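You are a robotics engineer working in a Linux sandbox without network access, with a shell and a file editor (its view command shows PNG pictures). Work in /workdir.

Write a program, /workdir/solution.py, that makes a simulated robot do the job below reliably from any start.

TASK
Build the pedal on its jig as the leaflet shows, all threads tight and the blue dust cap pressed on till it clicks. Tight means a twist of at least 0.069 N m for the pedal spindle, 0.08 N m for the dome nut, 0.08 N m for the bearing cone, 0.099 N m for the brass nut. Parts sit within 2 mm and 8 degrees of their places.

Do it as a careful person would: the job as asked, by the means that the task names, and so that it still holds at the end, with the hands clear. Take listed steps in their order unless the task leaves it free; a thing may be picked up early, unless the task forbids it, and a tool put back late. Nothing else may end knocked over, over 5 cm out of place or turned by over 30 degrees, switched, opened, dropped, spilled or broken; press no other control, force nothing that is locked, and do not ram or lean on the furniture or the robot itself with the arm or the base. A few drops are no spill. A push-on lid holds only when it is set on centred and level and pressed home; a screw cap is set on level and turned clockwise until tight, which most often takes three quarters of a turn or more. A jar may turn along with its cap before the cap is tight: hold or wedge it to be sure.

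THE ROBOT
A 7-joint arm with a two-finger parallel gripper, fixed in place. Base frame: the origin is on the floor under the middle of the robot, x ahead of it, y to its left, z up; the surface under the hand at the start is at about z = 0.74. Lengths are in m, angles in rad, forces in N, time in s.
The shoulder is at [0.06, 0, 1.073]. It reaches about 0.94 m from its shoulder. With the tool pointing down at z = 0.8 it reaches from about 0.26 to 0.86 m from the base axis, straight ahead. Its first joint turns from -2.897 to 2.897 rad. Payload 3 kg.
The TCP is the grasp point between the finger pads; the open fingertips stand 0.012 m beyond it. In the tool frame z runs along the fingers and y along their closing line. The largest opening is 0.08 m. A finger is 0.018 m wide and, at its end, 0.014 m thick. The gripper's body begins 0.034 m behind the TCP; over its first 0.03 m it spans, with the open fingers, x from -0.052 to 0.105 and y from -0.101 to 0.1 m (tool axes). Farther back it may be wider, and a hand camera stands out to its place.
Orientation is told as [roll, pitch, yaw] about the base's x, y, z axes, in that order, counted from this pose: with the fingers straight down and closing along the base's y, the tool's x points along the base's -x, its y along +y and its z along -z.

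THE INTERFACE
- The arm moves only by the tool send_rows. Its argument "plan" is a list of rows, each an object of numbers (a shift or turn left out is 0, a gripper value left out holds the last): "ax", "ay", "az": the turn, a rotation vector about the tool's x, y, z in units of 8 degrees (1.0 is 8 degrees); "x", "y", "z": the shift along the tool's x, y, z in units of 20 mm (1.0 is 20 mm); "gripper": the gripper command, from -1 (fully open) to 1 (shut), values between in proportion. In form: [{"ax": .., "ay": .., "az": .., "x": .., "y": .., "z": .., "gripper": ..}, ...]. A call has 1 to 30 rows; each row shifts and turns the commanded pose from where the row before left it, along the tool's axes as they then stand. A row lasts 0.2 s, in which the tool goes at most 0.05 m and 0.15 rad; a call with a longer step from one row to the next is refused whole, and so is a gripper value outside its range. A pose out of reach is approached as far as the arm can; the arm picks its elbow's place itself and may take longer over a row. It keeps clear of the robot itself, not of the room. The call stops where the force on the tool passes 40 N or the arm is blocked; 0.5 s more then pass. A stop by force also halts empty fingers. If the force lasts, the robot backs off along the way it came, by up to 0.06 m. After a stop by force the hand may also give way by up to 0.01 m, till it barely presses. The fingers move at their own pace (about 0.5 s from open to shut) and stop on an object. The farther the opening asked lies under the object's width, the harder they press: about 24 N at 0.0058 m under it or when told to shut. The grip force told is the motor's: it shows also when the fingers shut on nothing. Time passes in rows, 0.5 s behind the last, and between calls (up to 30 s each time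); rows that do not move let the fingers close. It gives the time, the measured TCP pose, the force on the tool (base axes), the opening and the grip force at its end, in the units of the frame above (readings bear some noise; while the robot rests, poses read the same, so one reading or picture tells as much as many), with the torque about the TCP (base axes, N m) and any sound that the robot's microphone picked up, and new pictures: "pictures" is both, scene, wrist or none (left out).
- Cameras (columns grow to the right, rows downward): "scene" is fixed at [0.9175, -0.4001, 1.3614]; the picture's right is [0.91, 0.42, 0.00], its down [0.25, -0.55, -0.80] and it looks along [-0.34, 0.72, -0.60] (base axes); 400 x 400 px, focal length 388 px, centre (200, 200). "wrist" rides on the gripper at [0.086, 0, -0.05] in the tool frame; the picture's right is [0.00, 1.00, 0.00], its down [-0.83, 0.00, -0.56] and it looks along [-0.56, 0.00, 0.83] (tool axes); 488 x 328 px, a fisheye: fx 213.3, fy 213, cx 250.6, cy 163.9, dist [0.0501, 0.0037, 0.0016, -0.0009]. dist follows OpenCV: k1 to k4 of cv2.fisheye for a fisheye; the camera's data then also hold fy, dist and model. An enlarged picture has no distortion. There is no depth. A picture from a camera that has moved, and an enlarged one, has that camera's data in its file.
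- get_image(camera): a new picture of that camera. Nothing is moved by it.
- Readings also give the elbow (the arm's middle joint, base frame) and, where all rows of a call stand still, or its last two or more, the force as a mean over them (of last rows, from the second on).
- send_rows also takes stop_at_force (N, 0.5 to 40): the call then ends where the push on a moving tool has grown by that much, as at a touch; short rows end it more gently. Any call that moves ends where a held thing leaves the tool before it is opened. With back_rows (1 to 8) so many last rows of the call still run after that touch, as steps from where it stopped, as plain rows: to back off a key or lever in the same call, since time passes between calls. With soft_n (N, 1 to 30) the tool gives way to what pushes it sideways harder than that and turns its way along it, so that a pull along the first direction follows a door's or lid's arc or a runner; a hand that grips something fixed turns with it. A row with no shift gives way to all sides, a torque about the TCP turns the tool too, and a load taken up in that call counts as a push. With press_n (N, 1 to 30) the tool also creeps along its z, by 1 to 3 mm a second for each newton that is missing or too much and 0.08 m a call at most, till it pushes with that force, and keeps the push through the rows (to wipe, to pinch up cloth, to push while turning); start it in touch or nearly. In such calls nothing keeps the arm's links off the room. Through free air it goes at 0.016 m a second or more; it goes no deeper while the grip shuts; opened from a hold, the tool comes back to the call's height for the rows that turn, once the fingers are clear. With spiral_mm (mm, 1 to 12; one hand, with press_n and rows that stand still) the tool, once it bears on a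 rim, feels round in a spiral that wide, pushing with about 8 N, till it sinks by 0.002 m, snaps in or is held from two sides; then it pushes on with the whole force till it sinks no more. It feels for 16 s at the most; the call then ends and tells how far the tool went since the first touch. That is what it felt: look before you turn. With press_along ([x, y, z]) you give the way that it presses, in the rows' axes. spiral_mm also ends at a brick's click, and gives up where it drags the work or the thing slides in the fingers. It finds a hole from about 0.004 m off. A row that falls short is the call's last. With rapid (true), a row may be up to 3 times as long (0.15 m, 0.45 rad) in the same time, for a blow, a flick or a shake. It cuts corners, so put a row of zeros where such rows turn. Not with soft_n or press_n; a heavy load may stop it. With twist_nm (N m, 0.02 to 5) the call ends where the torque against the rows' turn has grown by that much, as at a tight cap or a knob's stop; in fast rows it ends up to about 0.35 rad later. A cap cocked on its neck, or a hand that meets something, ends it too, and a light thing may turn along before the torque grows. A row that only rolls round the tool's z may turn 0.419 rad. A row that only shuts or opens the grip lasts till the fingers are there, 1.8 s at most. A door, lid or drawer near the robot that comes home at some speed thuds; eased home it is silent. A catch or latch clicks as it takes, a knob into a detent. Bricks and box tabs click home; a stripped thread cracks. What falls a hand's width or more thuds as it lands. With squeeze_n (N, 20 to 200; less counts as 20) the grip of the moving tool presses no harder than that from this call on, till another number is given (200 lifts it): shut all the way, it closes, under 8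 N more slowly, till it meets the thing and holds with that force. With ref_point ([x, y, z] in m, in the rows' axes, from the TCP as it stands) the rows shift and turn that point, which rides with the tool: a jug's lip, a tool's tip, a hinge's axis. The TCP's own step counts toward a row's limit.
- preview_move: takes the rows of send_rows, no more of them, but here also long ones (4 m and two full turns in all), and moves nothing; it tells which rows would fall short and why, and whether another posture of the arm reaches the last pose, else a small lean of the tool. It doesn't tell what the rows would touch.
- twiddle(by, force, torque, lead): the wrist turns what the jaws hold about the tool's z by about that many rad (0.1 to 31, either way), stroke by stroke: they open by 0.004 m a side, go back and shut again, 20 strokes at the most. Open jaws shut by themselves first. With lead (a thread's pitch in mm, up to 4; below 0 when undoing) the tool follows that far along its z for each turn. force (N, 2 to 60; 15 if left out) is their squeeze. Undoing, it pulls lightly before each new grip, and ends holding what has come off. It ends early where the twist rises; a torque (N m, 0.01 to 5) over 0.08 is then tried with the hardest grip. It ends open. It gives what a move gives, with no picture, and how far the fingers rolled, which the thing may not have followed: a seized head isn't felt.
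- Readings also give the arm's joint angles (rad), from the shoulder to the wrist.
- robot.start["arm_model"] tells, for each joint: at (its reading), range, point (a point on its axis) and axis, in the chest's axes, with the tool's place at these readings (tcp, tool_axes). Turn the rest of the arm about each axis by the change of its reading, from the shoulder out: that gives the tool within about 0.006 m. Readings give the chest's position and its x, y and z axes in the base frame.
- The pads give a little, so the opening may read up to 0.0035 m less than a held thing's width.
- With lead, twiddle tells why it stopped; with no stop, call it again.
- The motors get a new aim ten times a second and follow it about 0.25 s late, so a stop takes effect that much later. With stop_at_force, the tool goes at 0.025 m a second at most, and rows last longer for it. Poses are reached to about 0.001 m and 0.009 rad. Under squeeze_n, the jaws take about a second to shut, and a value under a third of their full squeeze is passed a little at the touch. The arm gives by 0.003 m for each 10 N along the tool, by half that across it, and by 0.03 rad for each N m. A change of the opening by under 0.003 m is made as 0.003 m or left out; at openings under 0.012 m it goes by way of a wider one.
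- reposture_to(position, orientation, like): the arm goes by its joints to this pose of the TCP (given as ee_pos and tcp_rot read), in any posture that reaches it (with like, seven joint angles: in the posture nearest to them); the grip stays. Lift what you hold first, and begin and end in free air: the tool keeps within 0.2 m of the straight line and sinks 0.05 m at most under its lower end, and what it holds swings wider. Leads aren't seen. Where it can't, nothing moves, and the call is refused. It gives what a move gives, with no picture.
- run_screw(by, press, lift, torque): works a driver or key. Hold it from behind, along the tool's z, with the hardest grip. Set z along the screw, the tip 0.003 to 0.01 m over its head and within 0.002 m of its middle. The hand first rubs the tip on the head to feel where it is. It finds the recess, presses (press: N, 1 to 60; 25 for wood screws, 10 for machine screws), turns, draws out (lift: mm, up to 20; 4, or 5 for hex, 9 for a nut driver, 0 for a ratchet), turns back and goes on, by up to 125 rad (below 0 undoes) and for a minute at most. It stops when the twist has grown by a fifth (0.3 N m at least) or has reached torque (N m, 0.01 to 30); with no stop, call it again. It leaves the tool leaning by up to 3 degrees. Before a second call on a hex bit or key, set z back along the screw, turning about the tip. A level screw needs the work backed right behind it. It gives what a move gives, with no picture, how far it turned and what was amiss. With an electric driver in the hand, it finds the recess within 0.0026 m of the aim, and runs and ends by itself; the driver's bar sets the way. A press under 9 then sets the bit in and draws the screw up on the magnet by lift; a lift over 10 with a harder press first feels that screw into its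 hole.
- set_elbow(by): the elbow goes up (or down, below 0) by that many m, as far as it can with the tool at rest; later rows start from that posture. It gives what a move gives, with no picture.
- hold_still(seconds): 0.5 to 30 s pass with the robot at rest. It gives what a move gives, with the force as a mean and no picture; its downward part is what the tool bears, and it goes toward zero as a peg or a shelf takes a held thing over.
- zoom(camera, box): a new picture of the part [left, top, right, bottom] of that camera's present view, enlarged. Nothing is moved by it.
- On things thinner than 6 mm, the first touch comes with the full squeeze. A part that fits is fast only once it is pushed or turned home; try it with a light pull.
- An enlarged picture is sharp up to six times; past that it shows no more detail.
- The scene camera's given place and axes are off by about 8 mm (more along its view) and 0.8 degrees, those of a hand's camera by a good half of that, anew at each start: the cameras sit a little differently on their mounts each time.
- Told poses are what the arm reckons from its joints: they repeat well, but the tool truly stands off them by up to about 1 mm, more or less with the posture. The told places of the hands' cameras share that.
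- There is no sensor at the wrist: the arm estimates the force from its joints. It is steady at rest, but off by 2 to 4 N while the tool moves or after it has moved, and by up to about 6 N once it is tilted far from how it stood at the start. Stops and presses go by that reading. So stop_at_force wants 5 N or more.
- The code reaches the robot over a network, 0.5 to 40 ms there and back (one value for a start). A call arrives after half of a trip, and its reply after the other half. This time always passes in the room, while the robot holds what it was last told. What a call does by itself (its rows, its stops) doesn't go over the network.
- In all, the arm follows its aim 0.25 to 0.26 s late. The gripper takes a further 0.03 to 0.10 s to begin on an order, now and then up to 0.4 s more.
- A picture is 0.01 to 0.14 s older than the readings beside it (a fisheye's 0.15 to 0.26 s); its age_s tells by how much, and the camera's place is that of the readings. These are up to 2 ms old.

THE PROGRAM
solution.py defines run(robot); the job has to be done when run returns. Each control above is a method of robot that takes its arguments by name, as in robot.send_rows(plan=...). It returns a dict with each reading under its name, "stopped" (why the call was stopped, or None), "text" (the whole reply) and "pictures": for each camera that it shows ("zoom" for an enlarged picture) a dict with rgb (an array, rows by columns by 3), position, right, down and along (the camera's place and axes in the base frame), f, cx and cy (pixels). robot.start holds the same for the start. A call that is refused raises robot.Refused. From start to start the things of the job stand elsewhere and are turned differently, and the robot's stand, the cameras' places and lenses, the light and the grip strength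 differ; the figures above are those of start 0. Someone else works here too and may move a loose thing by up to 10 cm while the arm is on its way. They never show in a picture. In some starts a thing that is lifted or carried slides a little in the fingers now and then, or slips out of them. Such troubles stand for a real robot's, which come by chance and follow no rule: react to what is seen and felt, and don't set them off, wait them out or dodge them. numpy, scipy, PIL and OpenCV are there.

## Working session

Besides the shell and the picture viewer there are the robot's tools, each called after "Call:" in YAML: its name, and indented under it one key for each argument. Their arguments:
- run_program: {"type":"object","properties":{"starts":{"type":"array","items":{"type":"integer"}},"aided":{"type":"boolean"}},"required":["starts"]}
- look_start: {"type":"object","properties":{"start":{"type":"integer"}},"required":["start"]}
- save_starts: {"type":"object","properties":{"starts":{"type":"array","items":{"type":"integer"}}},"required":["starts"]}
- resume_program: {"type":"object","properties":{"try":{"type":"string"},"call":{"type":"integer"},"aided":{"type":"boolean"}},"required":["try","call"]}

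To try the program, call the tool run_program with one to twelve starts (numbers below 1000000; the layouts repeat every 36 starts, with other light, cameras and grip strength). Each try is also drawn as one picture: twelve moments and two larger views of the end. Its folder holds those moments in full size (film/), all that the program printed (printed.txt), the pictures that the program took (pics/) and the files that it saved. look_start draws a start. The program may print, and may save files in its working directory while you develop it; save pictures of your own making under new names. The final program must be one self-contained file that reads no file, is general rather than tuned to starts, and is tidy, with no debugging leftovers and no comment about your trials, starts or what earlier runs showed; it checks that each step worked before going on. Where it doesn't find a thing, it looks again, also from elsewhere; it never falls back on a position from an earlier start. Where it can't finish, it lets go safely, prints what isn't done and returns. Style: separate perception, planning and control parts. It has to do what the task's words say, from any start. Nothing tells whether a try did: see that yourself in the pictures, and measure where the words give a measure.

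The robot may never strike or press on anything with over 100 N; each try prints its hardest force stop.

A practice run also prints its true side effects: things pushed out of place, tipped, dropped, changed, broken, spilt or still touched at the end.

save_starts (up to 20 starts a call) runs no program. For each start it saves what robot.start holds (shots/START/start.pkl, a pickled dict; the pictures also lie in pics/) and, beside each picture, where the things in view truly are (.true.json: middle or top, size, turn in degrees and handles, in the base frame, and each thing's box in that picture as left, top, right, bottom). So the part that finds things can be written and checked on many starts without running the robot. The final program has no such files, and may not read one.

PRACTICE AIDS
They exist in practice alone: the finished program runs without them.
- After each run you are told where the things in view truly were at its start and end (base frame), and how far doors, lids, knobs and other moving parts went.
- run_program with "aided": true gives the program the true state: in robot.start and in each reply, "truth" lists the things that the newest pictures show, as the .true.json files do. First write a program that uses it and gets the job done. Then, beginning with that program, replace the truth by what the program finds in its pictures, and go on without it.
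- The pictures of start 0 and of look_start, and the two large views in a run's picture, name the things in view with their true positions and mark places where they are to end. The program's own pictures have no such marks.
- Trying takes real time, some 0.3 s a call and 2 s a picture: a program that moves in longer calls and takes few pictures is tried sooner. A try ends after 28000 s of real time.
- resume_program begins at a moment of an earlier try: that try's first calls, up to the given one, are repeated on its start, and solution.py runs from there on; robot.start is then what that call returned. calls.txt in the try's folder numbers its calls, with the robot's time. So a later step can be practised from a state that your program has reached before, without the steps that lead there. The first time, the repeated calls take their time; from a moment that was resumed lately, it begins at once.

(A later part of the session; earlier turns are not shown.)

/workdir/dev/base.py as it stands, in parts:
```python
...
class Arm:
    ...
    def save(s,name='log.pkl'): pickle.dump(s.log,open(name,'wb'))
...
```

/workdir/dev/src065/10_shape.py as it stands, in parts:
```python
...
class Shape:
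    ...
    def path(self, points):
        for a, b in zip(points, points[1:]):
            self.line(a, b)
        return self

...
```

```bash
cd /workdir && awk '$2>500 && $2<600' runs/065_start773/calls.txt | cut -c1-160| tr '\n' ';'; echo; cat > /tmp/m3.py <<'E'
import glob,os,re,sys
from PIL import Image, ImageDraw
num=lambda f:int(re.match(r'\d+',os.path.basename(f)).group())
d,a,b,W,out=sys.argv[1],int(sys.argv[2]),int(sys.argv[3]),int(sys.argv[4]),sys.argv[5]
calls=[l.split() for l in open(d+'/calls.txt')]
zc=[int(c[0]) for c in calls if c[-1]=='zoom']
fs=sorted(glob.glob(f'{d}/pics/*_zoom.png'),key=num)
print(len(zc),len(fs))
zc=zc[-len(fs):]
sel=[(c,f) for c,f in zip(zc,fs) if a<=c<=b]
N=1600//W
im=Image.new('RGB',(W*N,W*((len(sel)+N-1)//N)))
dr=ImageDraw.Draw(im)
for k,(c,f) in enumerate(sel):
    p=Image.open(f).convert('RGB'); p.thumbnail((W,W))
    im.paste(p,(k%N*W,k//N*W)); dr.text((k%N*W+2,k//N*W+2),f'call {c} pic {num(f)}',fill=(255,255,0))
im.save(out)
E
python3 /tmp/m3.py runs/065_start764 930 970 320 /tmp/a.png; python3 /tmp/m3.py runs/065_start773 330 430 160 /tmp/b.png
```

```text
286 500.3 s send_rows;287 501.3 s hold_still;288 501.3 s zoom;289 504.2 s send_rows;290 505.2 s hold_still;291 505.2 s zoom;292 509.0 s send_rows;293 510.0 s hold_still;294 510.0 s zoom;295 514.3 s send_rows;296 515.4 s hold_still;297 515.4 s zoom;298 516.3 s send_rows;299 517.3 s hold_still;300 518.0 s send_rows;301 519.0 s hold_still;302 519.8 s send_rows;303 521.9 s send_rows;304 522.9 s hold_still;305 523.8 s send_rows;306 525.1 s send_rows;307 527.0 s send_rows;308 528.0 s hold_still;309 528.9 s send_rows;310 531.5 s send_rows;311 532.5 s hold_still;312 532.6 s zoom;313 535.8 s send_rows;314 536.8 s hold_still;315 536.8 s zoom;316 544.2 s send_rows;317 545.2 s hold_still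;318 545.2 s zoom;319 551.5 s send_rows;320 552.6 s hold_still;321 552.6 s get_image;322 552.6 s zoom;323 552.7 s zoom;324 552.7 s zoom;325 552.8 s zoom;326 554.8 s send_rows;327 555.8 s hold_still;328 555.8 s get_image;329 555.8 s zoom;330 555.9 s zoom;331 556.0 s zoom;332 556.0 s zoom;333 556.1 s zoom;334 556.2 s zoom;335 558.4 s send_rows;336 559.4 s hold_still;337 559.4 s get_image;338 559.4 s zoom;339 559.5 s zoom;340 559.5 s zoom;341 559.5 s zoom;342 568.2 s send_rows;343 569.2 s hold_still;344 569.2 s get_image;345 569.2 s zoom;346 569.3 s zoom;347 569.4 s zoom;348 569.4 s zoom;349 571.4 s send_rows;350 572.4 s hold_still;351 572.4 s get_image;352 572.5 s zoom;353 572.6 s zoom;354 572.6 s zoom;355 572.7 s zoom;356 572.8 s zoom;357 572.9 s zoom;358 575.7 s send_rows;359 576.8 s hold_still;360 576.8 s get_image;361 576.8 s zoom;362 576.9 s zoom;363 576.9 s zoom;364 577.0 s zoom;365 581.7 s send_rows;366 582.7 s hold_still;367 582.7 s get_image;368 582.8 s zoom;369 582.8 s zoom;370 582.9 s zoom;371 582.9 s zoom;372 584.9 s send_rows;373 585.9 s hold_still;374 585.9 s get_image;375 586.0 s zoom;376 586.0 s zoom;377 586.1 s zoom;378 586.2 s zoom;379 586.2 s zoom;380 586.3 s zoom;381 588.3 s send_rows;382 589.4 s hold_still;383 589.4 s get_image;384 589.4 s zoom;385 589.5 s zoom;386 589.5 s zoom;387 589.6 s zoom;388 597.8 s send_rows;389 598.8 s hold_still;390 598.8 s get_image;391 598.8 s zoom;392 598.9 s zoom;393 599.0 s zoom;394 599.0 s zoom;
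296 296
335 335
```

View /tmp/a.png

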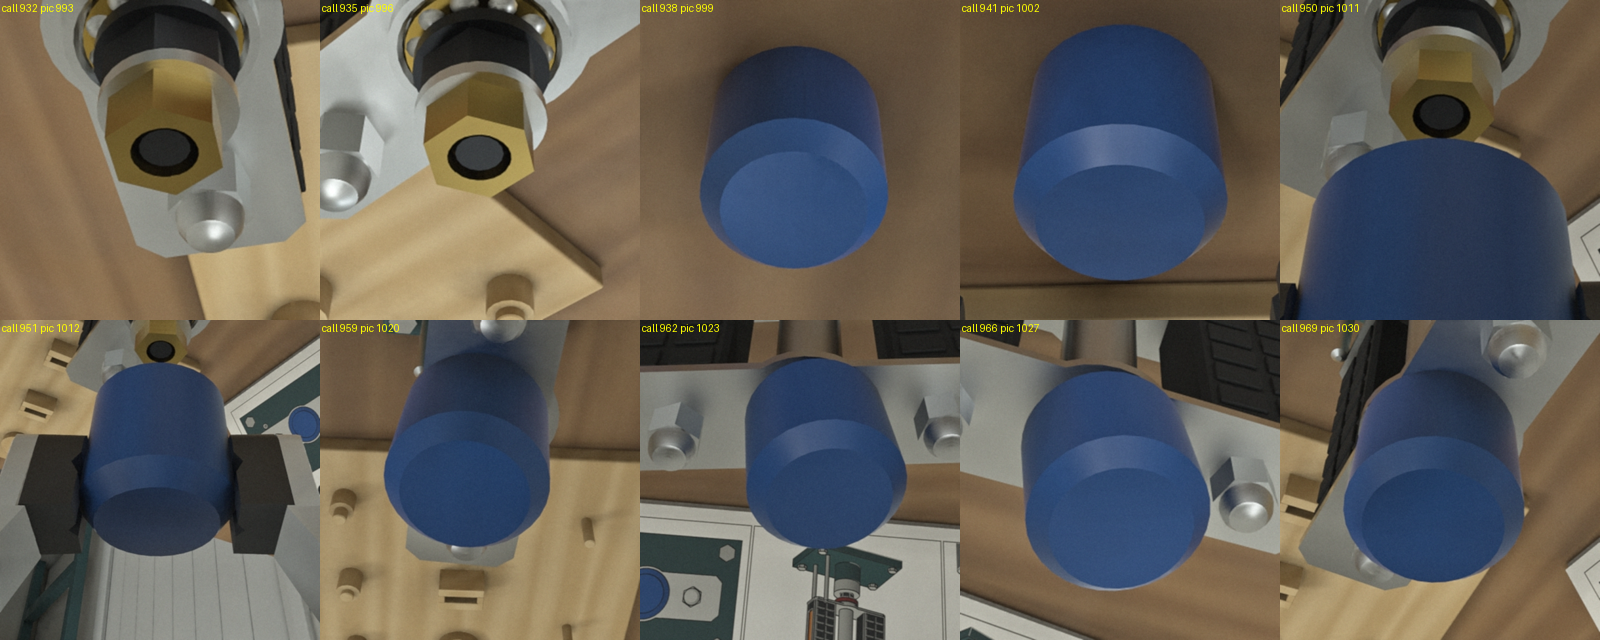

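View /tmp/b.png

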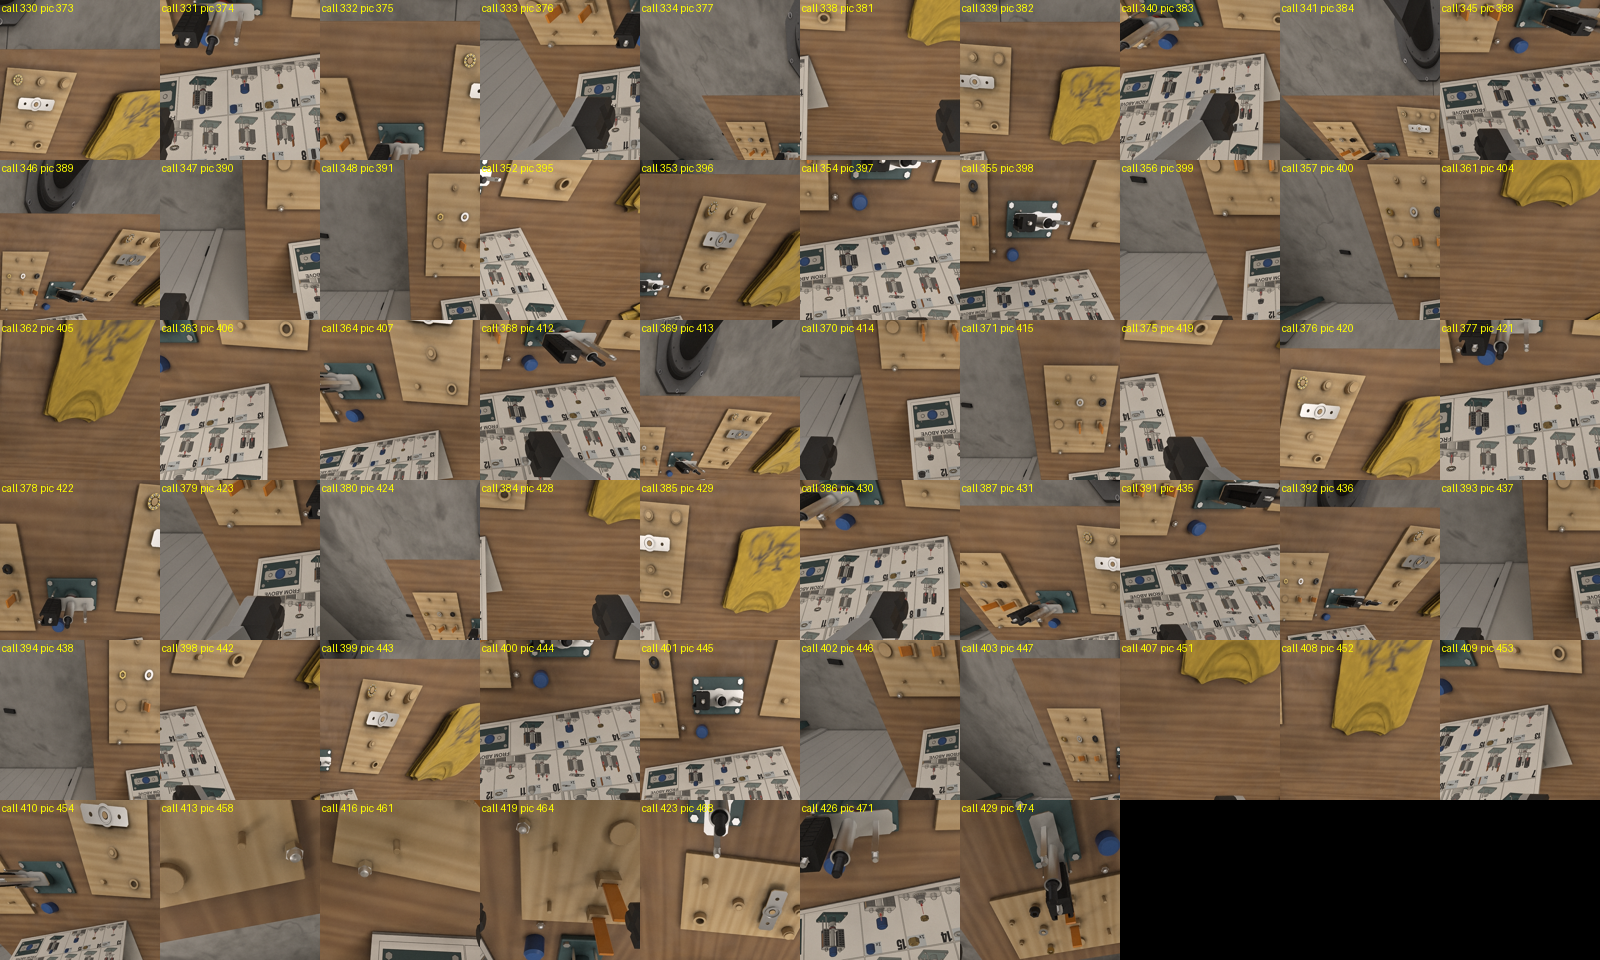

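```bash
cd /workdir && cat src/20_world.py src/38_close.py; grep -n "cap" src/14_kinds.py src/12_models.py
```

```text
class Thing:
    """Something on the bench. It has no pose while its place is unknown."""

    def __init__(self, name, kind, pose=None, deck=None, home=None):
        self.name, self.kind, self.shape, self.pose = name, kind, kind.shape, pose
        self.deck = deck    # half the length and width of a flat top that things can stand on
        self.home = home    # the board that has a peg for it, and its place there

    @property
    def centre(self):
        return self.pose(self.shape.centre)

    def uprightness(self, pose):
        """1 if it is the right way up in that pose, 0 if it lies and -1 if it is upside down."""
        return abs(pose.R[2, 2]) if self.kind.reversible else pose.R[2, 2]


class World:
    """What the robot knows of the bench."""

    def __init__(self):
        self.level = 0.74
        self.jig = Thing('jig', JIG, deck=(0.056, 0.037))
        self.leaflet = Thing('leaflet', LEAFLET)
        self.boards = [Thing('board', kind, deck=(0.087, 0.117)) for kind in BOARDS]
        self.clutter = []
        self.built = []         # the parts of the steps that are done
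        self.mirages = []       # kinds and places of parts that a near look did not bear out
        self.table = None       # the corners of the table's top
        self.disturbed = False  # whether the hand may have pushed something since the last survey
        self.parts = [Thing(name, KINDS[name], home=(board, np.array(place) * MM))
                      for board, stock in zip(self.boards, STOCK) for name, *place in stock]

    def known(self, without=()):
        things = [self.jig, self.leaflet] + self.boards + self.clutter + self.parts
        return [thing for thing in things if thing.pose is not None and thing not in without]

    def bodies(self, without=()):
        return [(thing.shape, thing.pose) for thing in self.known(without)]

    def floor(self, points):
        """Height of the table, board or jig base under each point."""
        heights = np.full(np.shape(points)[:-1], self.level)
        for thing in [self.jig] + self.boards:
            if thing.pose is not None:
                local = (points - thing.pose.p) @ thing.pose.R
                heights[(np.abs(local[..., :2]) < thing.deck).all(-1)] = self.level + DECK
        return heights

    def wall_distance(self, point):
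        """How far a point lies short of the wall, which is taken to begin a little way behind the leaflet."""
        return math.inf if self.jig.pose is None else 0.46 - self.jig.pose.inv()(point)[1]

    def edge_distance(self, point):
        """How far a point lies within the edge of the table."""
        return cv2.pointPolygonTest(np.float32(self.table[:, :2]), point[:2], True)

    def taken(self, part, pose):
        """Whether another part fills the room that this one would take in that pose."""
        core = pose(part.shape.core)
        return any(np.mean(other.shape.distance(other.pose.inv()(core)) < 0) > 0.6
                   for other in self.parts if other is not part and other.pose is not None)

    def covered(self, part, pose):
        """Whether another part would keep this one from being lifted straight up from that pose."""
        middle = pose(part.shape.centre)
        overhead = [(shape, other) for shape, other in self.bodies([part]) if other(shape.hull)[:, 2].min() > middle[2]]
        return hidden_from(middle + 10 * Z, pose(part.shape.core), overhead).any()

    def letdowns(self, part, pose):
        """How often such a part was looked for in vain near that pose."""
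        centre = pose(part.shape.centre)
        return sum(kind is part.kind and np.linalg.norm(place - centre) < 0.012 for kind, place in self.mirages)

    def bears(self, part, pose):
        """Whether the part could lie there, on the table or on something that stands on it."""
        corners = pose(part.shape.hull)
        on_table = self.edge_distance(pose(part.shape.centre)) > -6 * MM
        return on_table and -6 * MM < (corners[:, 2] - self.floor(corners)).min() < 6 * MM

    def loose(self):
        return [part for part in self.parts if part not in self.built]

    def strays(self):
        return [part for part in self.loose() if part.pose is not None and not self.on_peg(part)]

    def fixed(self):
        return [self.jig, self.leaflet] + self.boards + self.built

    def part_for(self, step):
        return next(part for part in self.loose() if part.name == step.part)

    def peg(self, part):
        board, place = part.home
        return board.pose @ Pose(place)

    def on_peg(self, part, within=8 * MM):
        return part.pose is not None and np.linalg.norm(self.peg(part)(part.shape.centre) - part.centre) < within

    def mate(self, step):
        return self.jig if step.mate is None else self.built[step.mate]

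    def seat(self, step, height=None):
        """The pose of a step's part in line with its mate's mouth, at its seat or another height (mm)."""
        mate = self.mate(step).pose
        mouth = mate([step.x * MM, 0, self.level + step.entry * MM - mate.p[2]])
        height = step.seat if height is None else height
        yaw = mate.yaw if self.mate(step).kind.period else self.jig.pose.yaw
        return upright([*mouth[:2], self.level + height * MM], yaw + step.turn * DEG)

    def move_mate(self, step, entry):
        """Notes that the step's entry has been seen at that pose, if its mate is one that can move."""
        if step.rocks:
            mate = self.mate(step)
            mate.pose = entry @ self.seat(step, step.entry).inv() @ mate.pose
            if step.thread:
                self.move_body(mate.pose @ self.nominal(STEPS[step.mate]).inv())

    def move_body(self, change):
        """Notes that the whole body of the pedal stands off its nominal place by that transform."""
        for part, step in zip(self.built, STEPS):
            if part.kind.period:
                part.pose = change @ self.nominal(step)

    def nominal(self, step):
        """The seat of a step's part if nothing had any play."""
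        mate = self.jig.pose if step.mate is None else self.nominal(STEPS[step.mate])
        return upright([*mate(step.x * MM * X)[:2], self.level + step.seat * MM], mate.yaw + step.turn * DEG)

    def height(self, pose):
        """Of a pose above the bench, in mm."""
        return (pose.p[2] - self.level) / MM

    def in_line(self, part, step, below):
        """Whether the part stands in line with its seat, with its foot under that height."""
        if part.pose is None:
            return False
        nominal = self.nominal(step)
        off = np.linalg.norm((part.centre - nominal(part.shape.centre))[:2])
        turn = part.pose.gap(nominal)[1] if part.kind.period == 360 else part.pose.tilt
        return (off < (4.5 if step.x or step.thread else 2.5) * MM and turn < (15 if step.thread else 8) * DEG
                and step.seat - 2 < self.height(part.pose) < below)

    def support(self, part, point):
        """The height of what a part would rest on at that point: a peg of its kind, or the floor."""
        pegs = [self.peg(other).p for other in self.parts if other.kind is part.kind]
        return next((peg[2] for peg in pegs if np.linalg.norm((peg - point)[:2]) < 6 * MM), self.floor(point))

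    def settled(self, part, pose, sight=Z):
        """The nearest pose along a line of sight in which the part rests flat on something, or None."""
        centre = pose(part.shape.centre)
        R = turn_onto(pose.R @ part.kind.nearest_rest(pose.R[2]), Z) @ pose.R
        if part.kind.keyed and self.on_peg(part):
            R = self.peg(part).R
        pose = Pose(centre - R @ part.shape.centre, R)
        lowest = pose(part.shape.hull)[:, 2].min()
        for reach in sorted(np.arange(-24, 25, 2) * MM, key=abs):
            height = self.support(part, centre + reach * sight / sight[2])
            if abs(lowest + reach - height) < 1.1 * MM:
                return pose.shifted((height - lowest) * sight / sight[2])
        return None

    def toppled(self, part):
        """The pose of a part that has been let go, once it has tipped over its lowest corner to the nearest rest."""
        pose, corners = part.pose, part.pose(part.shape.hull)
        turn = rotvec(turn_onto(pose.R @ part.kind.nearest_rest(pose.R[2]), Z))
        return self.settled(part, pose.turned(turn, corners[corners[:, 2].argmin()])) or pose


FINE = (1.5, 1, 0.7, 0.5, 0.35)     # mm within which edges are sought, round by round
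DOUBT = 0.09    # by how much an unexpected pose has to fit better than the expected one


def polish(world, part, pose, views):
    """Refines a part's pose, taking it to rest flat on something unless the views speak against that.

    Gives the likeness, the pose and whether it is plain that the part rests so.
    """
    others, shape = world.bodies([part]), part.shape
    turn, lift = 0.4 if part.kind.keyed and world.on_peg(part) else 8, 0.8 if len(views) > 1 else 0.1
    free, lead = fit_pose(shape, pose, views, (2, 2, 2, 5, 5, 8), others, FINE), math.inf
    if part.kind.marks:
        pose, lead = likeliest_flip(part.kind.marks, free, views, others)
        free = fit_pose(shape, pose, views, (2, 2, 2, 5, 5, 8), others, FINE)
    results = [(likeness(part.kind, free, views, others)[0] - DOUBT, free, False)]
    for guess in (pose, free):
        flat = world.settled(part, guess, views[-1].pose.p - guess(shape.centre))
        if flat:
            flat = fit_pose(shape, flat, views, (2, 2, lift, 0.2, 0.2, turn), others, FINE)
            sunk = np.clip(world.floor(flat(shape.centre)) - flat(shape.hull)[:, 2].min(), 0, 3 * MM)
            results.append((likeness(part.kind, flat, views, others)[0], flat.shifted(sunk * Z), lead > 11))
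    return max(results, key=rating)


def likeliest_flip(marks, pose, views, others):
    """Of the four poses that fill the same box, the one whose marks are best confirmed, and its lead."""
    flips = [pose @ Pose().turned(math.pi * axis, marks.centre) for axis in (0 * X, X, Y, Z)]
    evidence = [sum((edge_hits(view, marks, flip, others)[0] - 0.45).sum() for view in views) for flip in flips]
    return flips[np.argmax(evidence)], np.diff(sorted(evidence))[-1]


def examine(world, part, views, hints=(), doubts=0):
    """Finds a part in near views of the place where it was, farther off with each doubt; gives what `polish` gives."""
    guesses, found, eye = [part.pose], [part.pose, *hints], views[0].pose.p
    if world.on_peg(part, 0.03):
        found += [world.peg(part), find_on_peg(world, part, views)[1]]
    if not world.on_peg(part):
        guesses += resting_poses(part.kind, eye, unit(part.centre - eye), world)
    match = search(part.kind, views, guesses, (5 + 7 * doubts) * MM, world.bodies([part]))[1]
    found.append(match)
    if not part.kind.reversible:
        turn = math.pi / 2 * match.R[:, 2] if part.kind.marks else math.pi * unit(np.cross(match.R[:, 2], X + Z))
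        found.append(world.settled(part, match.turned(turn, match(part.shape.centre))))
    return max((polish(world, part, pose, views) for pose in filter(None, found)), key=rating)


def measure_hold(kind, grip, views, others):
    """How a part sits in the jaws now, given the grip that they had on it."""
    tool, contact, share = views[0].tool, grip.contact, views[0].opening / grip.width
    shape = kind.shape.squeezed(grip.hold.R[1], share if kind.soft and share < 0.9 else 1 - kind.give)
    expected, across = tool @ grip.hold, tool.R[:, 1]
    aside = unit(np.cross(across, expected(contact) - views[0].pose.p))
    away = np.cross(aside, across)

    def fitted(pose, spread):
        pose = fit_pose(shape, pose, views, spread, others, FINE, expected, np.c_[aside, across, away], contact)
        return edge_support(shape, pose, views, others)[0], pose

    firm = fitted(expected, (0.45, 0.15, 0.1, 0.5, 0.3 if kind.soft else 1.2, 0.5))
    matcher = Matcher(kind, views[:1], expected(shape.centre), 0.02, max(MM, shape.radius / 40), others)
    slides = (matcher.step * lattice(int(0.009 / matcher.step), 0, int(0.013 / matcher.step)) + 0.006 * Z) @ tool.R.T
    tilted = [expected.turned(angle * DEG * across, expected(contact)) for angle in range(-45, 46, 3)]
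    match = max((matcher.best(pose, slides) for pose in tilted), key=rating)[1]
    guesses = [pose.shifted(depth * MM * away) for pose in (match, firm[1]) for depth in (-2.5, 0, 2.5)]
    guesses += [expected.shifted(slide * MM * tool.R[:, 2]) for slide in range(-3, 22, 3)]
    slid = max((fitted(guess, (4, 0.15, 3, 0.5, 15, 0.5)) for guess in guesses), key=rating)
    return tool.inv() @ (slid if slid[0] > firm[0] + DOUBT * (2 if kind.soft else 1) else firm)[1]


def measure_seat(world, step, views, others):
    """How well near views show the mouth of a step's mate, and the step's entry pose as it shows there."""
    mate, seat = world.mate(step), world.seat(step, step.entry)
    mouth = mate.pose.inv() @ seat
    start = world.nominal(STEPS[step.mate]) if step.rocks else mate.pose
    play = 1.5 * MM * (lattice(int(2 * step.sway), 1, 0) @ seat.R.T if step.rocks else lattice(0, 0, 0))
    spread = (step.sway, 1, 0.05, 0.3, 0.3, 3 if step.rocks else 0.1)
    starts = [start @ Pose(R=rot(angle * DEG * Z)) for angle in {-step.swivel, 0, step.swivel}]
    fits = [fit_pose(mate.shape, pose.shifted(shift), views, spread, others, FINE, axes=seat.R, pivot=mouth.p)
            for pose in starts for shift in play]
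    support, seen = max(((edge_support(mate.shape, pose, views, others)[0], pose) for pose in fits), key=rating)
    seen = (seen if support > LIKELY else start) @ mouth
    return support, upright([*seen.p[:2], seat.p[2]], seen.yaw)


def find_in_line(world, part, step, views, expected):
    """Looks for a part on the line of its seat: upright at about the expected height, unless the views
    speak against that. Gives the likeness and the pose."""
    kind, shape, others, seat = part.kind, part.shape, world.bodies([part]), world.seat(step, expected)
    yaws = [Pose(R=rot(angle * DEG * Z)) for angle in ((0, 15, 30, 45) if kind.period == 60 else (0,))]

    def fitted(pose, spread):
        pose = fit_pose(shape, pose, views, spread, others, FINE)
        return likeness(kind, pose, views, others)[0], pose

    if step.thread or step.snaps:
        slack = 0.5 if step.rocks and len(views) > 1 else 0.1
        near = [fitted(seat.shifted(rise * MM * Z) @ yaw, (slack, slack, 1.5, 0.3, 0.3, 10))
                for yaw in yaws for rise in (-1, 0, 1)]
    else:
        play = MM * (1.5 * lattice(1, 0, 0) if step.x else 0.8 * lattice(1, 1, 0)) @ seat.R.T
        near = [fitted(seat.shifted(shift), (1, 1, 0.03, *[1 if step.x else 0.1] * 2, 5)) for shift in play]
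    span = (step.entry + 3 - step.seat) * MM
    matcher = Matcher(kind, views, world.seat(step)(shape.centre) + span / 2 * Z, span, MM, others)
    bases = [world.seat(step).shifted(share * span * Z) @ yaw for share in steps(span, 8 * MM) for yaw in yaws]
    guesses = sorted((matcher.best(base, MM * lattice(3, 3, 4)) for base in bases), key=rating)[-2:]
    guesses = [matcher.climb(*guess, 6 * DEG)[1] for guess in guesses]
    if kind.props and not kind.period:      # a ring may hang askew just over its seat
        guesses += [world.seat(step, step.seat + 3).turned(15 * DEG * along(way * DEG)) for way in range(0, 360, 60)]
    far = [fitted(pose, (1.5, 1.5, 2, 8, 8, 10)) for pose in guesses]
    return max(near + [(score - DOUBT, pose) for score, pose in far if world.height(pose) > step.seat - 1], key=rating)
src/14_kinds.py:91:    'cap': Kind(Shape().lathe([(15.5, 0), (15.5, 24.1), (12, 28.1)]).circle(14.05, 0).done(), BLUE, 0,
src/14_kinds.py:101:         [('washer', 0, -40, 22), ('cone', -58, -40, 20), ('brass nut', 58, -40, 20), ('cap', 58, 20, 10),
```

```bash
cd /workdir && sed -n 1,400p src/44_grasp.py
```

```text
@dataclass(eq=False)
class Grip:
    """One way in which the jaws can hold a kind of part."""

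    hold: Pose          # the part in the tool's frame
    contact: np.ndarray     # the point of the part that lies between the pads
    width: float
    cost: float = 0


@dataclass
class Stop:
    """A place where the jaws open or shut, reached by a straight way down."""

    tool: Pose
    rise: float         # length of the way down
    opening: float
    joints: np.ndarray
    cost: float
    onward: list        # poses through which the tool goes on from there


@dataclass
class Plan:
    pose: Pose          # the part's pose as the grip takes it
    grip: Grip
    pick: Stop
    place: Stop

    @property
    def cost(self):
        return self.grip.cost + self.pick.cost + self.place.cost


# Points of the pad (tool's x and z, mm) that can take the contact, and what each costs.
PADS = ((0, 4, 0), (0, 8, 0.3), (4.5, 8.5, 0.9), (-4.5, 8.5, 0.9), (5, 9.3, 2), (-5, 9.3, 2), (0, 10.5, 3),
        (5.5, 10.3, 4), (-5.5, 10.3, 4))
# Gap between each open finger and the part, margin to other things, and what each costs.
ROOMS = ((5 * MM, 3.5 * MM, 0), (3 * MM, 1.6 * MM, 0.9), (4 * MM, 0.8 * MM, 2), (1.8 * MM, 0.8 * MM, 3))
EASY, HARD, UTMOST = 6, 18, 40  # costs of plans that are taken at once, after a detour, and if nothing else helps
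HOVER = 22          # mm over its mate at which a part is looked at; it may have slid down in the jaws
BLADE_GAP = 2.5 * MM    # between a part and the blade that comes down behind it
SKEWS = (12, -12, 24, -24, 36, -36)     # degrees by which jaws that cannot come square to a part may turn it
QUARTERS = (0.25, 0.5, 0.75, 1)


@functools.cache
def grips(kind):
    found = []
    ranked = [*enumerate(kind.pinches), *enumerate(kind.makeshifts, 6)]
    for i, (line, width, points) in ranked:
        down = X if line[2] else -Z
        base = np.column_stack([np.cross(line, down), line, down])
        for j, point in enumerate(np.array(points) * MM):
            sides = (0, 180) if line[2] or point[:2].any() else (0,)
            for lean, side in itertools.product(range(-180, 180, 5), sides):
                R = base @ rot(lean * DEG * Y) @ rot(side * DEG * Z)
                for x, z, cost in PADS:
                    hold = Pose(point - R @ [x * MM, 0, z * MM], R).inv()
                    found.append(Grip(hold, point, width * MM, 1.5 * i + 0.5 * j + cost))
    return found


@functools.cache
def stances(most, slant):
    """Leans of the hand up to `most` degrees, and its axes at each with the closing line at a slant either way."""
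    angles = np.array(list(itertools.product(range(-most, most + 1, 5), {slant, -slant}))) * DEG
    return angles[:, 0], np.array([tool_axes(0, lean) @ rot(side * X) for lean, side in angles])


def lean_of(tool):
    return math.acos(np.clip(-tool.R[2, 2], -1, 1))


def wrist_cost(joints):
    """Prefers postures with the last joint near the middle of its range and the arm at ease."""
    return 0.08 * (joints[6] + 0.785) ** 2 + 0.15 * joints[2] ** 2 + strain(joints)


def shaft(tool):
    """Poses on the straight way down to one."""
    return [tool.shifted(height * MM * Z) for height in (0, 7, 15, 30, 50, 80, 120)]


def cheapest_stop(stops):
    return min(filter(None, stops), key=lambda stop: stop.cost, default=None)


class Planner:
    """Finds grips that suit both the place where a part lies and the place where it is to go."""

    def __init__(self, world, kinematics, caution=0.0):
        self.world, self.kinematics = world, kinematics
        self.caution = caution  # room that the hand's body wants wherever it takes a part
        self.failures = []      # tool poses at which something went wrong
        self.bumps = []         # places of stray parts beside which the fingers came down on something

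    def space(self, without=()):
        return Space(self.world, self.kinematics, self.world.bodies(without))

    def doubt(self, tool):
        """The cost of going where something went wrong before."""
        return sum(4 for failed in self.failures if np.dot(tool.gap(failed), (50, 3)) < 1)

    def too_narrow(self, space, stop, place):
        """Whether a stop lacks the extra room to all sides that the fingers want after each bump at that place."""
        extra = 1.2 * MM * sum(np.linalg.norm(bump - place) < 0.02 for bump in self.bumps)
        asides = [stop.tool.shifted(extra * along(angle * DEG)) for angle in range(0, 360, 45) if extra]
        return not all(space.hand_fits(tool, stop.opening, 0.8 * MM) for tool in asides)

    def fitting(self, part, step, limit=HARD, ignoring=()):
        """The best way to take a part straight to its step, or None."""
        space = self.space([part, *ignoring])
        return self.cheapest(space, part, lambda grip: self.lean_cost(grip, step.lean),
                             lambda grip: self.install(space, part, grip, step), limit)

    def transfer(self, part, ignoring=(), skews=SKEWS):
        """The best way to take a part to a roomy spot and leave it there more upright, or None."""
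        space = self.space([part, *ignoring])
        spots = self.spots(part, space)
        best = functools.partial(self.cheapest, space, part, lambda grip: self.landing(grip, part.kind)[0],
                                 lambda grip: next(self.set_downs(space, part, grip, spots), None), 60)
        plan = best() or best(skews)
        if plan and (plan.place.tool @ plan.grip.hold).tilt > 45 * DEG:
            least = math.inf
            for stop in itertools.islice(self.set_downs(space, part, plan.grip, spots), 30):
                pose = stop.tool @ plan.grip.hold
                cost = self.prospect(space, part, self.world.settled(part, pose) or pose)
                if cost + stop.cost < least:
                    plan.place, least = stop, cost + stop.cost
                if cost < 1:
                    break
        return plan

    def prospect(self, space, part, pose, depth=15):
        """How much dearer than in the open it will be to turn the part up from that pose."""
        def ending(grip):
            return self.lean_cost(grip) if part.kind.slender else self.landing(grip, part.kind)[0]

        alone = Space(self.world, self.kinematics, [(part.shape, pose)])
        options = sorted(((cost + ending(grip), seen_as, grip)
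                          for cost, seen_as, grip in self.candidates(part.kind, pose)), key=rating)
        options = list(itertools.islice((option for option in options if self.clasps(alone, *option[1:])), depth))
        feasible = (cost - options[0][0] for cost, seen_as, grip in options if self.pick(space, alone, seen_as, grip))
        return HARD if self.world.covered(part, pose) else next(feasible, HARD)

    def obstacle(self, part, step=None):
        """Another loose part without which this one could be moved, or fitted with ease; or None."""
        world = self.world
        near = world.seat(step).p if step else part.centre
        others = world.strays() if step else [other for other in world.loose() if other.pose and not other.kind.slender]
        others = [other for other in others if other is not part and np.linalg.norm((other.centre - near)[:2]) < 0.16]
        for other in sorted(others, key=lambda other: (world.on_peg(other), np.linalg.norm(other.centre - near))):
            if self.fitting(part, step, EASY, [other]) if step else self.transfer(part, [other]):
                return other
        return None

    def awkward(self):
        """Rehearses the steps to come. Gives the stray parts that would be hard to take or in the way."""
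        world = copy.copy(self.world)
        world.parts = [part if part in world.built else copy.copy(part) for part in world.parts]
        world.built = list(world.built)
        real, found = dict(zip(world.parts, self.world.parts)), []
        rehearsal = Planner(world, self.kinematics, caution=9 * MM)
        for step in STEPS[len(world.built):]:
            part = world.part_for(step)
            if part in world.strays() and not rehearsal.fitting(part, step, EASY):
                found.append(rehearsal.obstacle(part, step) or part)
                found[-1].pose = None
            part.pose = world.seat(step)
            world.built.append(part)
        return [real[part] for part in found]

    def cheapest(self, space, part, least_cost, place, limit, skews=(0,)):
        """The best plan that costs less than the limit. `place` gives the stop where a grip ends."""
        if self.world.covered(part, part.pose):
            return None
        alone = Space(self.world, self.kinematics, [(part.shape, part.pose)])
        place, best, patience = functools.cache(place), None, 20
        options = [(cost + least_cost(grip) + abs(skew) / 4, pose, grip, skew)
                   for cost, pose, grip in self.candidates(part.kind, part.pose) for skew in skews]
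        for bound, pose, grip, skew in sorted(options, key=rating):
            if bound > limit or patience == 0:
                break
            pick = self.pick(space, alone, pose, grip, skew)
            if pick and place(grip):
                plan, patience = Plan(pose, grip, pick, place(grip)), patience - 1
                if plan.cost < limit:
                    best, limit = plan, plan.cost
        return best

    def candidates(self, kind, pose):
        """Grips of a part in that pose that keep the hand above the table, with their least costs."""
        if not kind.period:
            toward = pose.R[2] if 10 * DEG < pose.tilt < 170 * DEG else self.world.jig.pose.R[:, 0] @ pose.R
            pose = pose @ Pose(R=rot(heading(toward) * Z))
        options = grips(kind)
        tools = [grip.hold.inv() for grip in options]
        Rs, ps = np.array([tool.R for tool in tools]), np.array([tool.p for tool in tools])
        outline = np.vstack([HAND.hull, FINGERS[1].hull, FINGERS[-1].hull])
        found = []
        for twin in kind.twins:
            seen_as = pose @ twin
            ups = seen_as.R[2] @ Rs
            lean, slant = np.arccos(np.clip(-ups[:, 2], -1, 1)), np.arcsin(np.clip(np.abs(ups[:, 1]), 0, 1))
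            low = (ups @ outline.T).min(1) + seen_as(ps)[:, 2]
            for i in np.flatnonzero((lean < 66 * DEG) & (slant < 32 * DEG) & (low > self.world.level + 0.4 * MM)):
                found.append((options[i].cost + self.pick_cost(lean[i], slant[i]), seen_as, options[i]))
        return found

    @staticmethod
    def pick_cost(lean, slant):
        return (lean / (30 * DEG)) ** 2 + lean / (60 * DEG) + (slant / (15 * DEG)) ** 2

    @staticmethod
    def lean_cost(grip, lean=0):
        """The cost of a grip that holds the part upright with the hand at another lean (degrees) than that one."""
        off = abs(lean_of(grip.hold) / DEG - lean)
        return (off / 25) ** 2 + off / 30 + 0.4 * (off > 1) if off < (11 if lean else 96) else math.inf

    @staticmethod
    def room(space, tools, width):
        """The best opening with which the hand fits at all the poses, and its cost; or None."""
        def fitting(gap, margin, cost):
            opening = width and min(max(width + 2 * gap, 0.0125), 0.08)
            return all(space.hand_fits(tool, opening, margin) for tool in tools) and (opening, cost)

        tightest = fitting(*ROOMS[-1])
        return next(filter(None, itertools.starmap(fitting, ROOMS[:-1])), tightest) if tightest else None

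    @staticmethod
    def shade(space, tool, points):
        """The share of the points that other things hide from the hand's camera."""
        return np.mean(hidden_from((tool @ CAMERA_MOUNT).p, points, space.bodies))

    def stop(self, space, tool, rise, width, cost, onward=()):
        """The stop at a tool pose, if the hand and the arm can get down to it."""
        room = self.kinematics.within_reach(tool) and self.room(space, shaft(tool) + list(onward), width)
        if not room:
            return None
        top = tool.shifted(rise * Z)
        joints = space.posture(top)
        postures = joints is not None and self.kinematics.follow(joints, between(top, tool, 0.05, 1) + list(onward))
        if not postures or not space.arm_fits(postures[-1]) or space.traps(top, joints):
            return None
        cost += room[1] + max(self.doubt(tool), self.doubt(top)) + max(map(wrist_cost, [joints, postures[-1]]))
        return Stop(tool, rise, room[0], joints, cost, onward)

    @staticmethod
    def clasps(alone, pose, grip):
        """Whether the hand can have that grip without meeting the part elsewhere, or the floor."""
        return alone.hand_fits(pose @ grip.hold.inv(), grip.width + 1.4 * MM, 0.4 * MM)

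    def pick(self, space, alone, pose, grip, skew=0):
        """The stop for taking a part. With a skew, the jaws turn the part by so many degrees as they shut."""
        taken, (shape, _) = pose.turned(skew * DEG * Z, pose(grip.contact)), alone.bodies[0]
        tool, width = taken @ grip.hold.inv(), min(grip.width + 0.8 * MM * abs(skew), 0.076)
        if not (self.kinematics.within_reach(tool) and space.hand_fits(tool, width + 3.6 * MM, 0.8 * MM)
                and self.clasps(alone, pose, grip)):
            return None
        if skew and (space.touches(shape, taken.shifted(2 * MM * Z), 0) or not alone.hand_fits(tool, width)):
            return None
        if self.caution and space.touches(HAND, tool, self.caution, 0):
            return None
        rise = max(pose(shape.hull)[:, 2].max() - tool.p[2] + 0.022, 0.02)
        cost = self.pick_cost(lean_of(tool), math.asin(abs(tool.R[2, 1]))) + abs(skew) / 4
        stop = self.stop(space, tool, rise, width, cost)
        way_up = (tool.shifted(share * rise * Z) for share in QUARTERS[:3])
        if stop is None or not all(alone.hand_fits(higher, stop.opening) for higher in way_up):
            return None
        stop.cost += 3 * self.shade(space, tool.shifted(rise * Z), pose(shape.core[:12]))
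        return None if self.too_narrow(space, stop, pose(shape.centre)) else stop

    def install(self, space, part, grip, step):
        """The best stop at which the hand can let a part go onto the pedal."""
        world = self.world
        depth = step.release - (step.deepest or step.seat)
        heights = step.release - depth * steps(depth, 2.5 if depth > 5 else 1)
        seats = [world.seat(step, height) for height in heights]
        crowd = Space(world, self.kinematics, [body for body in world.bodies(world.fixed()) if body in space.bodies])
        if any(crowd.touches(part.shape, seat, 3 * MM) for seat in seats[::-3]):
            return None
        if step.thread:
            return self.first_stroke(space, step, grip)
        found = []
        for turn in part.kind.turns[::1 if part.kind.period else 2]:
            tools = [seat @ turn @ grip.hold.inv() for seat in seats]
            for gap, margin, _ in ROOMS:
                fits = functools.partial(space.hand_fits, opening=grip.width + 2 * gap, margin=margin)
                free = list(itertools.takewhile(fits, tools))
                if free:
                    cost = 1.2 * (len(tools) - len(free)) / (len(tools) - 1) + self.lean_cost(grip, step.lean)
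                    cost += 0.2 * abs(tools[0].R[:, 1] @ world.jig.pose.R[:, 0])
                    found.append((cost, free[-1], (step.entry + HOVER - heights[len(free) - 1]) * MM))
        best = None
        for cost, tool, rise in sorted(found, key=rating):
            stop = (best is None or cost < best.cost) and self.stop(space, tool, rise, grip.width, cost)
            if stop:
                stop.cost += self.shade(space, tool, seats[-1](part.shape.core[:12]))
                best = stop if best is None or stop.cost < best.cost else best
        return best

    def first_stroke(self, space, step, grip):
        """The stop at which a held part meets its thread, with room to give it the first turn."""
        tool = self.world.seat(step, step.thread.bites) @ grip.hold.inv()
        for extra, middles, sweep in ((0, (0, 180), SWEEP), (1, (90, 270), SWEEP), (2, (45, 135, 225, 315), SWEEP),
                                      (EASY, range(0, 360, 30), SWEEP / 3)):
            stop = self.stroke(space, step, tool, grip.width, middles, sweep)
            if stop:
                stop.cost += extra + self.lean_cost(grip, step.lean)
                return stop
        return None

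    def screwing(self, space, step):
        """The stop from which the later strokes on a thread begin, at their lowest."""
        tool = Pose(self.world.seat(step, step.thread.level(step.seat)).p, tool_axes(0))
        return self.stroke(space, step, tool, KINDS[step.part].pinches[0][1] * MM, (0, 180))

    def stroke(self, space, step, tool, width, middles, sweep=SWEEP):
        """The best stop for a stroke about the thread's axis that is centred on one of the headings."""
        axis, found = self.world.seat(step).p, []
        for middle in middles:
            start = tool.turned((self.world.jig.pose.yaw + middle * DEG + sweep / 2 - facing(tool)) * Z, axis)
            turned = [start.turned(-share * sweep * Z, axis) for share in QUARTERS]
            found.append(self.stop(space, start, (step.entry + HOVER - step.thread.bites) * MM, width, 0, turned))
        return cheapest_stop(found)

    def pressing(self, space, step):
        """The stop at which the shut fingertips rest on top of a part that is in its seat."""
        top = self.world.seat(step).p + (KINDS[step.part].shape.high[2] + TIPS) * Z
        found = [self.stop(space, Pose(top, tool_axes(yaw * DEG)), 0.02, 0, 0) for yaw in range(0, 360, 45)]
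        return cheapest_stop(found)

    def squaring(self, space, step):
        """The stop at which the jaws can shut on the outer half of a block, under the cup plate."""
        seat = self.world.nominal(step)
        pads = Pose(np.array([11, 0, 56]) * MM)
        tools = [seat @ pads.turned(lean * DEG * Y) @ Pose(R=tool_axes(yaw)) @ Pose(-5 * MM * Z)
                 for yaw in (0, math.pi) for lean in (0, 10, 20)]
        return cheapest_stop([self.stop(space, tool, 0.04, 0.04, self.pick_cost(lean_of(tool), 0)) for tool in tools])

    @staticmethod
    @functools.cache
    def landing(grip, kind):
        """The cost, the tool's axes and the TCP's height for setting a part down as upright as can be."""
        size = kind.shape.high - kind.shape.low
        flat = size[2] < 0.1 * size[0]
        leans, axes = stances(70 if flat else 55, 22 if flat and abs(grip.hold.R[1, 2]) > 0.9 else 0)
        ups = axes[:, 2]
        resting = -(ups @ grip.hold(kind.shape.hull).T).min(1)
        lowest = np.minimum((ups @ HAND.hull.T).min(1) - 3 * MM, (ups @ FINGERS[1].hull.T).min(1) - 1.2 * MM)
        drops = np.maximum(-lowest - resting, 0)
        best = math.inf, None, 0
        for i in np.flatnonzero(drops <= (3.5 * MM if size[2] < 0.035 else 0)):
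            up = ups[i] @ grip.hold.R
            rest = kind.nearest_rest(up)
            topple, on_end = math.acos(min(1, rest @ up)) / DEG, abs(rest[2]) > 0.9
            stays = topple < (6 if on_end and size[2] > 0.035 else 72 if flat else 26)
            stays = stays and not (on_end and kind.slender)
            tilt = 1 - (abs(rest[2]) if kind.reversible else rest[2])
            cost = 100 * (not stays) + 17 * tilt + 0.15 * topple + 0.5 * drops[i] / MM + (leans[i] / (30 * DEG)) ** 2
            best = min(best, (cost, axes[i], resting[i] + drops[i]), key=rating)
        return best

    def spots(self, part, space):
        """Bare places on the table within easy reach, roomiest first."""
        world, points = self.world, self.world.jig.pose(0.02 * lattice(19, 15, 0))

        def distance(others):
            return cKDTree(np.reshape(others, (-1, 3))[:, :2]).query(points[:, :2])[0]

        edge = np.array([world.edge_distance(point) for point in points])
        gap = distance(space.cloud) - part.shape.radius / 2
        tall = distance(space.cloud[space.heights > world.level + 0.04])
        reach, from_jig = distance(self.kinematics.shoulder), distance(world.jig.pose.p)
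        merit = np.minimum(gap, 0.05) + 0.5 * np.minimum(tall, 0.11) + 0.4 * np.minimum(edge, 0.09) - 0.03 * from_jig \
            - 0.4 * np.maximum(np.abs(reach - 0.57) - 0.1, 0)
        if part.shape.high[2] > 0.04:
            merit += 0.5 * np.minimum(distance([other.centre for other in world.strays() if other is not part]), 0.13)
        if part.pose is not None and part.uprightness(part.pose) > 0.9:
            merit[distance(part.centre) < 0.05] -= 0.1
        merit[(edge < 0.045) | (gap < 0.02) | (from_jig < 0.1) | (reach > 0.76)] = -np.inf
        found = []
        while len(found) < 6 and merit.max() > -np.inf:
            found.append(points[merit.argmax()])
            merit[np.linalg.norm(points - found[-1], axis=1) < 0.045] = -np.inf
        return found

    def set_downs(self, space, part, grip, spots):
        """The stops at which the hand can leave a part on the table, spot by spot, the better ones first."""
        cost, axes, height = self.landing(grip, part.kind)
        for rank, spot in enumerate(spots if cost < math.inf else []):
            found = []
            for yaw in heading(spot - self.kinematics.shoulder) + np.arange(-180, 180, 30) * DEG:
                tool = Pose(spot + (height + 0.3 * MM) * Z, rot(yaw * Z) @ axes)
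                tool = tool.shifted((spot - (tool @ grip.hold)(part.shape.centre)) * [1, 1, 0])
                found.append(self.stop(space, tool, 0.02, grip.width, cost + 0.3 * rank))
            yield from sorted(filter(None, found), key=lambda stop: stop.cost)
```

```bash
cd /workdir; cat dev/d1.py | head -40; cat dev/mk.sh; ls dev | tr '\n' ' '; sed -n 88,95p src/14_kinds.py; for r in 050 051 052 059 060 061 062 063 064 065; do for d in $(ls -d runs/${r}_* | head -1); do echo $d $(stat -c %y $d/pics/$(ls -tr $d/pics | head -1) | cut -c1-19) $(stat -c %w $d | cut -c1-19) $(stat -c %y $d/film.png | cut -c1-19) $(tail -1 $d/calls.txt); done; done; nproc
```

```text
# dropped parts: can they be fetched?
from r1 import *
rng=np.random.default_rng(1)
run=sys.argv[1]; names=sys.argv[2:]
seen=set()
for k,st in enumerate(STEPS):
    if st.part in seen or (names and st.part.replace(' ','_') not in names): continue
    seen.add(st.part)
    for up in (Z,*KINDS[st.part].rests):
      for rep in range(2):
        w,pl=getplanner(run,k); part=w.part_for(st); part.pose=None
        s=pl.spots(part,pl.space())[rep]
        P=Pose(s,rot(rng.uniform(0,6.3)*Z)@turn_onto(up,Z)); P=P.shifted((s-P(part.shape.centre))*[1,1,0]); part.pose=P.shifted((w.level-P(part.shape.hull)[:,2].min())*Z)
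        out=[]; t=time.time()
        for n in range(4):
            p=(st.better and pl.fitting(part,st.better)) or pl.fitting(part,st,EASY)
            if p: out.append('fit '+desc(w,p)); break
            q=pl.transfer(part)
            if q is None or (n and part.uprightness(q.place.tool@q.grip.hold)<part.uprightness(part.pose)+.3):
                out.append('utmost '+desc(w,pl.fitting(part,st,UTMOST))); break
            out.append('T c%.0f t%.0f'%(q.cost,(q.place.tool@q.grip.hold).tilt/DEG)); part.pose=q.place.tool@q.grip.hold; part.pose=w.toppled(part)
        print(st.part,np.round(up,1),' ; '.join(out),'%.0fs'%(time.time()-t),flush=True)
        if len(out)==1 and out[0].startswith('fit'): break
#!/bin/bash
# usage: mk.sh 'python line' -> dev solution.py (src + tracing)
cd /workdir
( cat src/*.py; echo; echo "import os,pickle,time,json"; echo "np.set_printoptions(precision=3,suppress=True,linewidth=200)"; sed -n '4,6p' dev/x.py; echo 'N=[0]; T0=time.time(); cv2.setNumThreads(1)'; cat dev/trace.py; echo "$1" ) > solution.py
python3 -m py_compile solution.py && python3 -m pyflakes solution.py 2>/dev/null | head
__pycache__ a1.py base.py c.py c1.py c2.py c3.py c4.py cal17.pkl cal53.pkl d1.py d10.py d11.py d2.py d3.py d4.py d5.py d6.py d7.py d8.py d9.py dimfit.py e.py e1.py e2.py e3.py e4.py e5.py e6.py e7.py e8.py ed.py fit1.py fit10.py fit2.py fit3.py fit4.py fit5.py fit6.py fit7.py fit8.py fit9.py h1.py h10.py h11.py h2.py h3.py h4.py h5.py h9.py l.sh lg.sh lib.py m1.py m2.py m3.py mk.sh mont.py p.py p1.py p2.py p_jig.pkl p_jig2.pkl q1.py q10.py q11.py q12.py q13.py q14.py q15.py q16.py q17.py q18.py q2.py q20.py q21.py q3.py q4.py q5.py q6.py q7.py q8.py q9.py r1.py r2.py r3.py r4.py r5.py reg.py regcmp.py s1.py s2.py s3.py s4.py s5.py s6.py show.py sol053.py solution_058.py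 solution_063.py solution_065.py src053 src058 src063 src065 st.py t1.py t2.py t20.py t21.py t3.py t30.txt t31.txt t4.py t40.txt t41.txt t5.py t6.py t7.py t_reach.py tr.py trace.py v1.py v17.py views17.pkl w1.py w2.py w3.py x.py y1.py z1.py z2.py z3.py     'brass nut': Kind(Shape(1.0).prism(hexagon(13), 0, 7).circle(4.1, 7).circle(4.1, 0).done(), BRASS, 60,
                      [X], [(X, 13, [(0, 0, 5)]), (Y, 15, [(0, 0, 3.5)])], True,
                      makeshifts=[(Z, 7, [(0, 0, 3.5)])]),
    'cap': Kind(Shape().lathe([(15.5, 0), (15.5, 24.1), (12, 28.1)]).circle(14.05, 0).done(), BLUE, 0,
                [-Z, X], [(X, 31, [(0, 0, 19), (0, 0, 13), (0, 0, 7)])], squeeze=20, soft=True,
                makeshifts=[(Z, 28.1, [(13, 0, 14)])]),     # on its rim, or a finger would go into its mouth
}
JIG = Kind(jig_shape(), TEAL, 360)
runs/050_start1038 1970-01-01 00:00:00 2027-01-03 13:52:15 1970-01-01 00:00:00 17 13.9 s send_rows
runs/051_start34 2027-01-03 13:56:23 1970-01-01 00:00:00 1006 1851.5 s send_rows
runs/052_start1038 1970-01-01 00:00:00 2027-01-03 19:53:15 1970-01-01 00:00:00 1035 1839.7 s send_rows
runs/059_start726 1970-01-01 00:00:00 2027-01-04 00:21:31 1970-01-01 00:00:00 163 235.7 s send_rows
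runs/060_start726 1970-01-01 00:00:00 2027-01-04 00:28:06 1970-01-01 00:00:00 309 508.8 s zoom
runs/061_start726 1970-01-01 00:00:00 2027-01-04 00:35:25 1970-01-01 00:00:00 135 201.9 s zoom
runs/062_start726 1970-01-01 00:00:00 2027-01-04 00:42:08 1970-01-01 00:00:00 330 538.0 s zoom
runs/063_start744 1970-01-01 00:00:00 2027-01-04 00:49:34 1970-01-01 00:00:00 996 1901.3 s send_rows
runs/064_start746 1970-01-01 00:00:00 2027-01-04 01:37:44 1970-01-01 00:00:00 209 291.4 s zoom
runs/065_start757 1970-01-01 00:00:00 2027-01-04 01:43:42 1970-01-01 00:00:00 880 1670.6 s send_rows
2ls: cannot access 'runs/051_start34/pics': No such file or directory
stat: cannot statx 'runs/051_start34/pics/': No such file or directory
```

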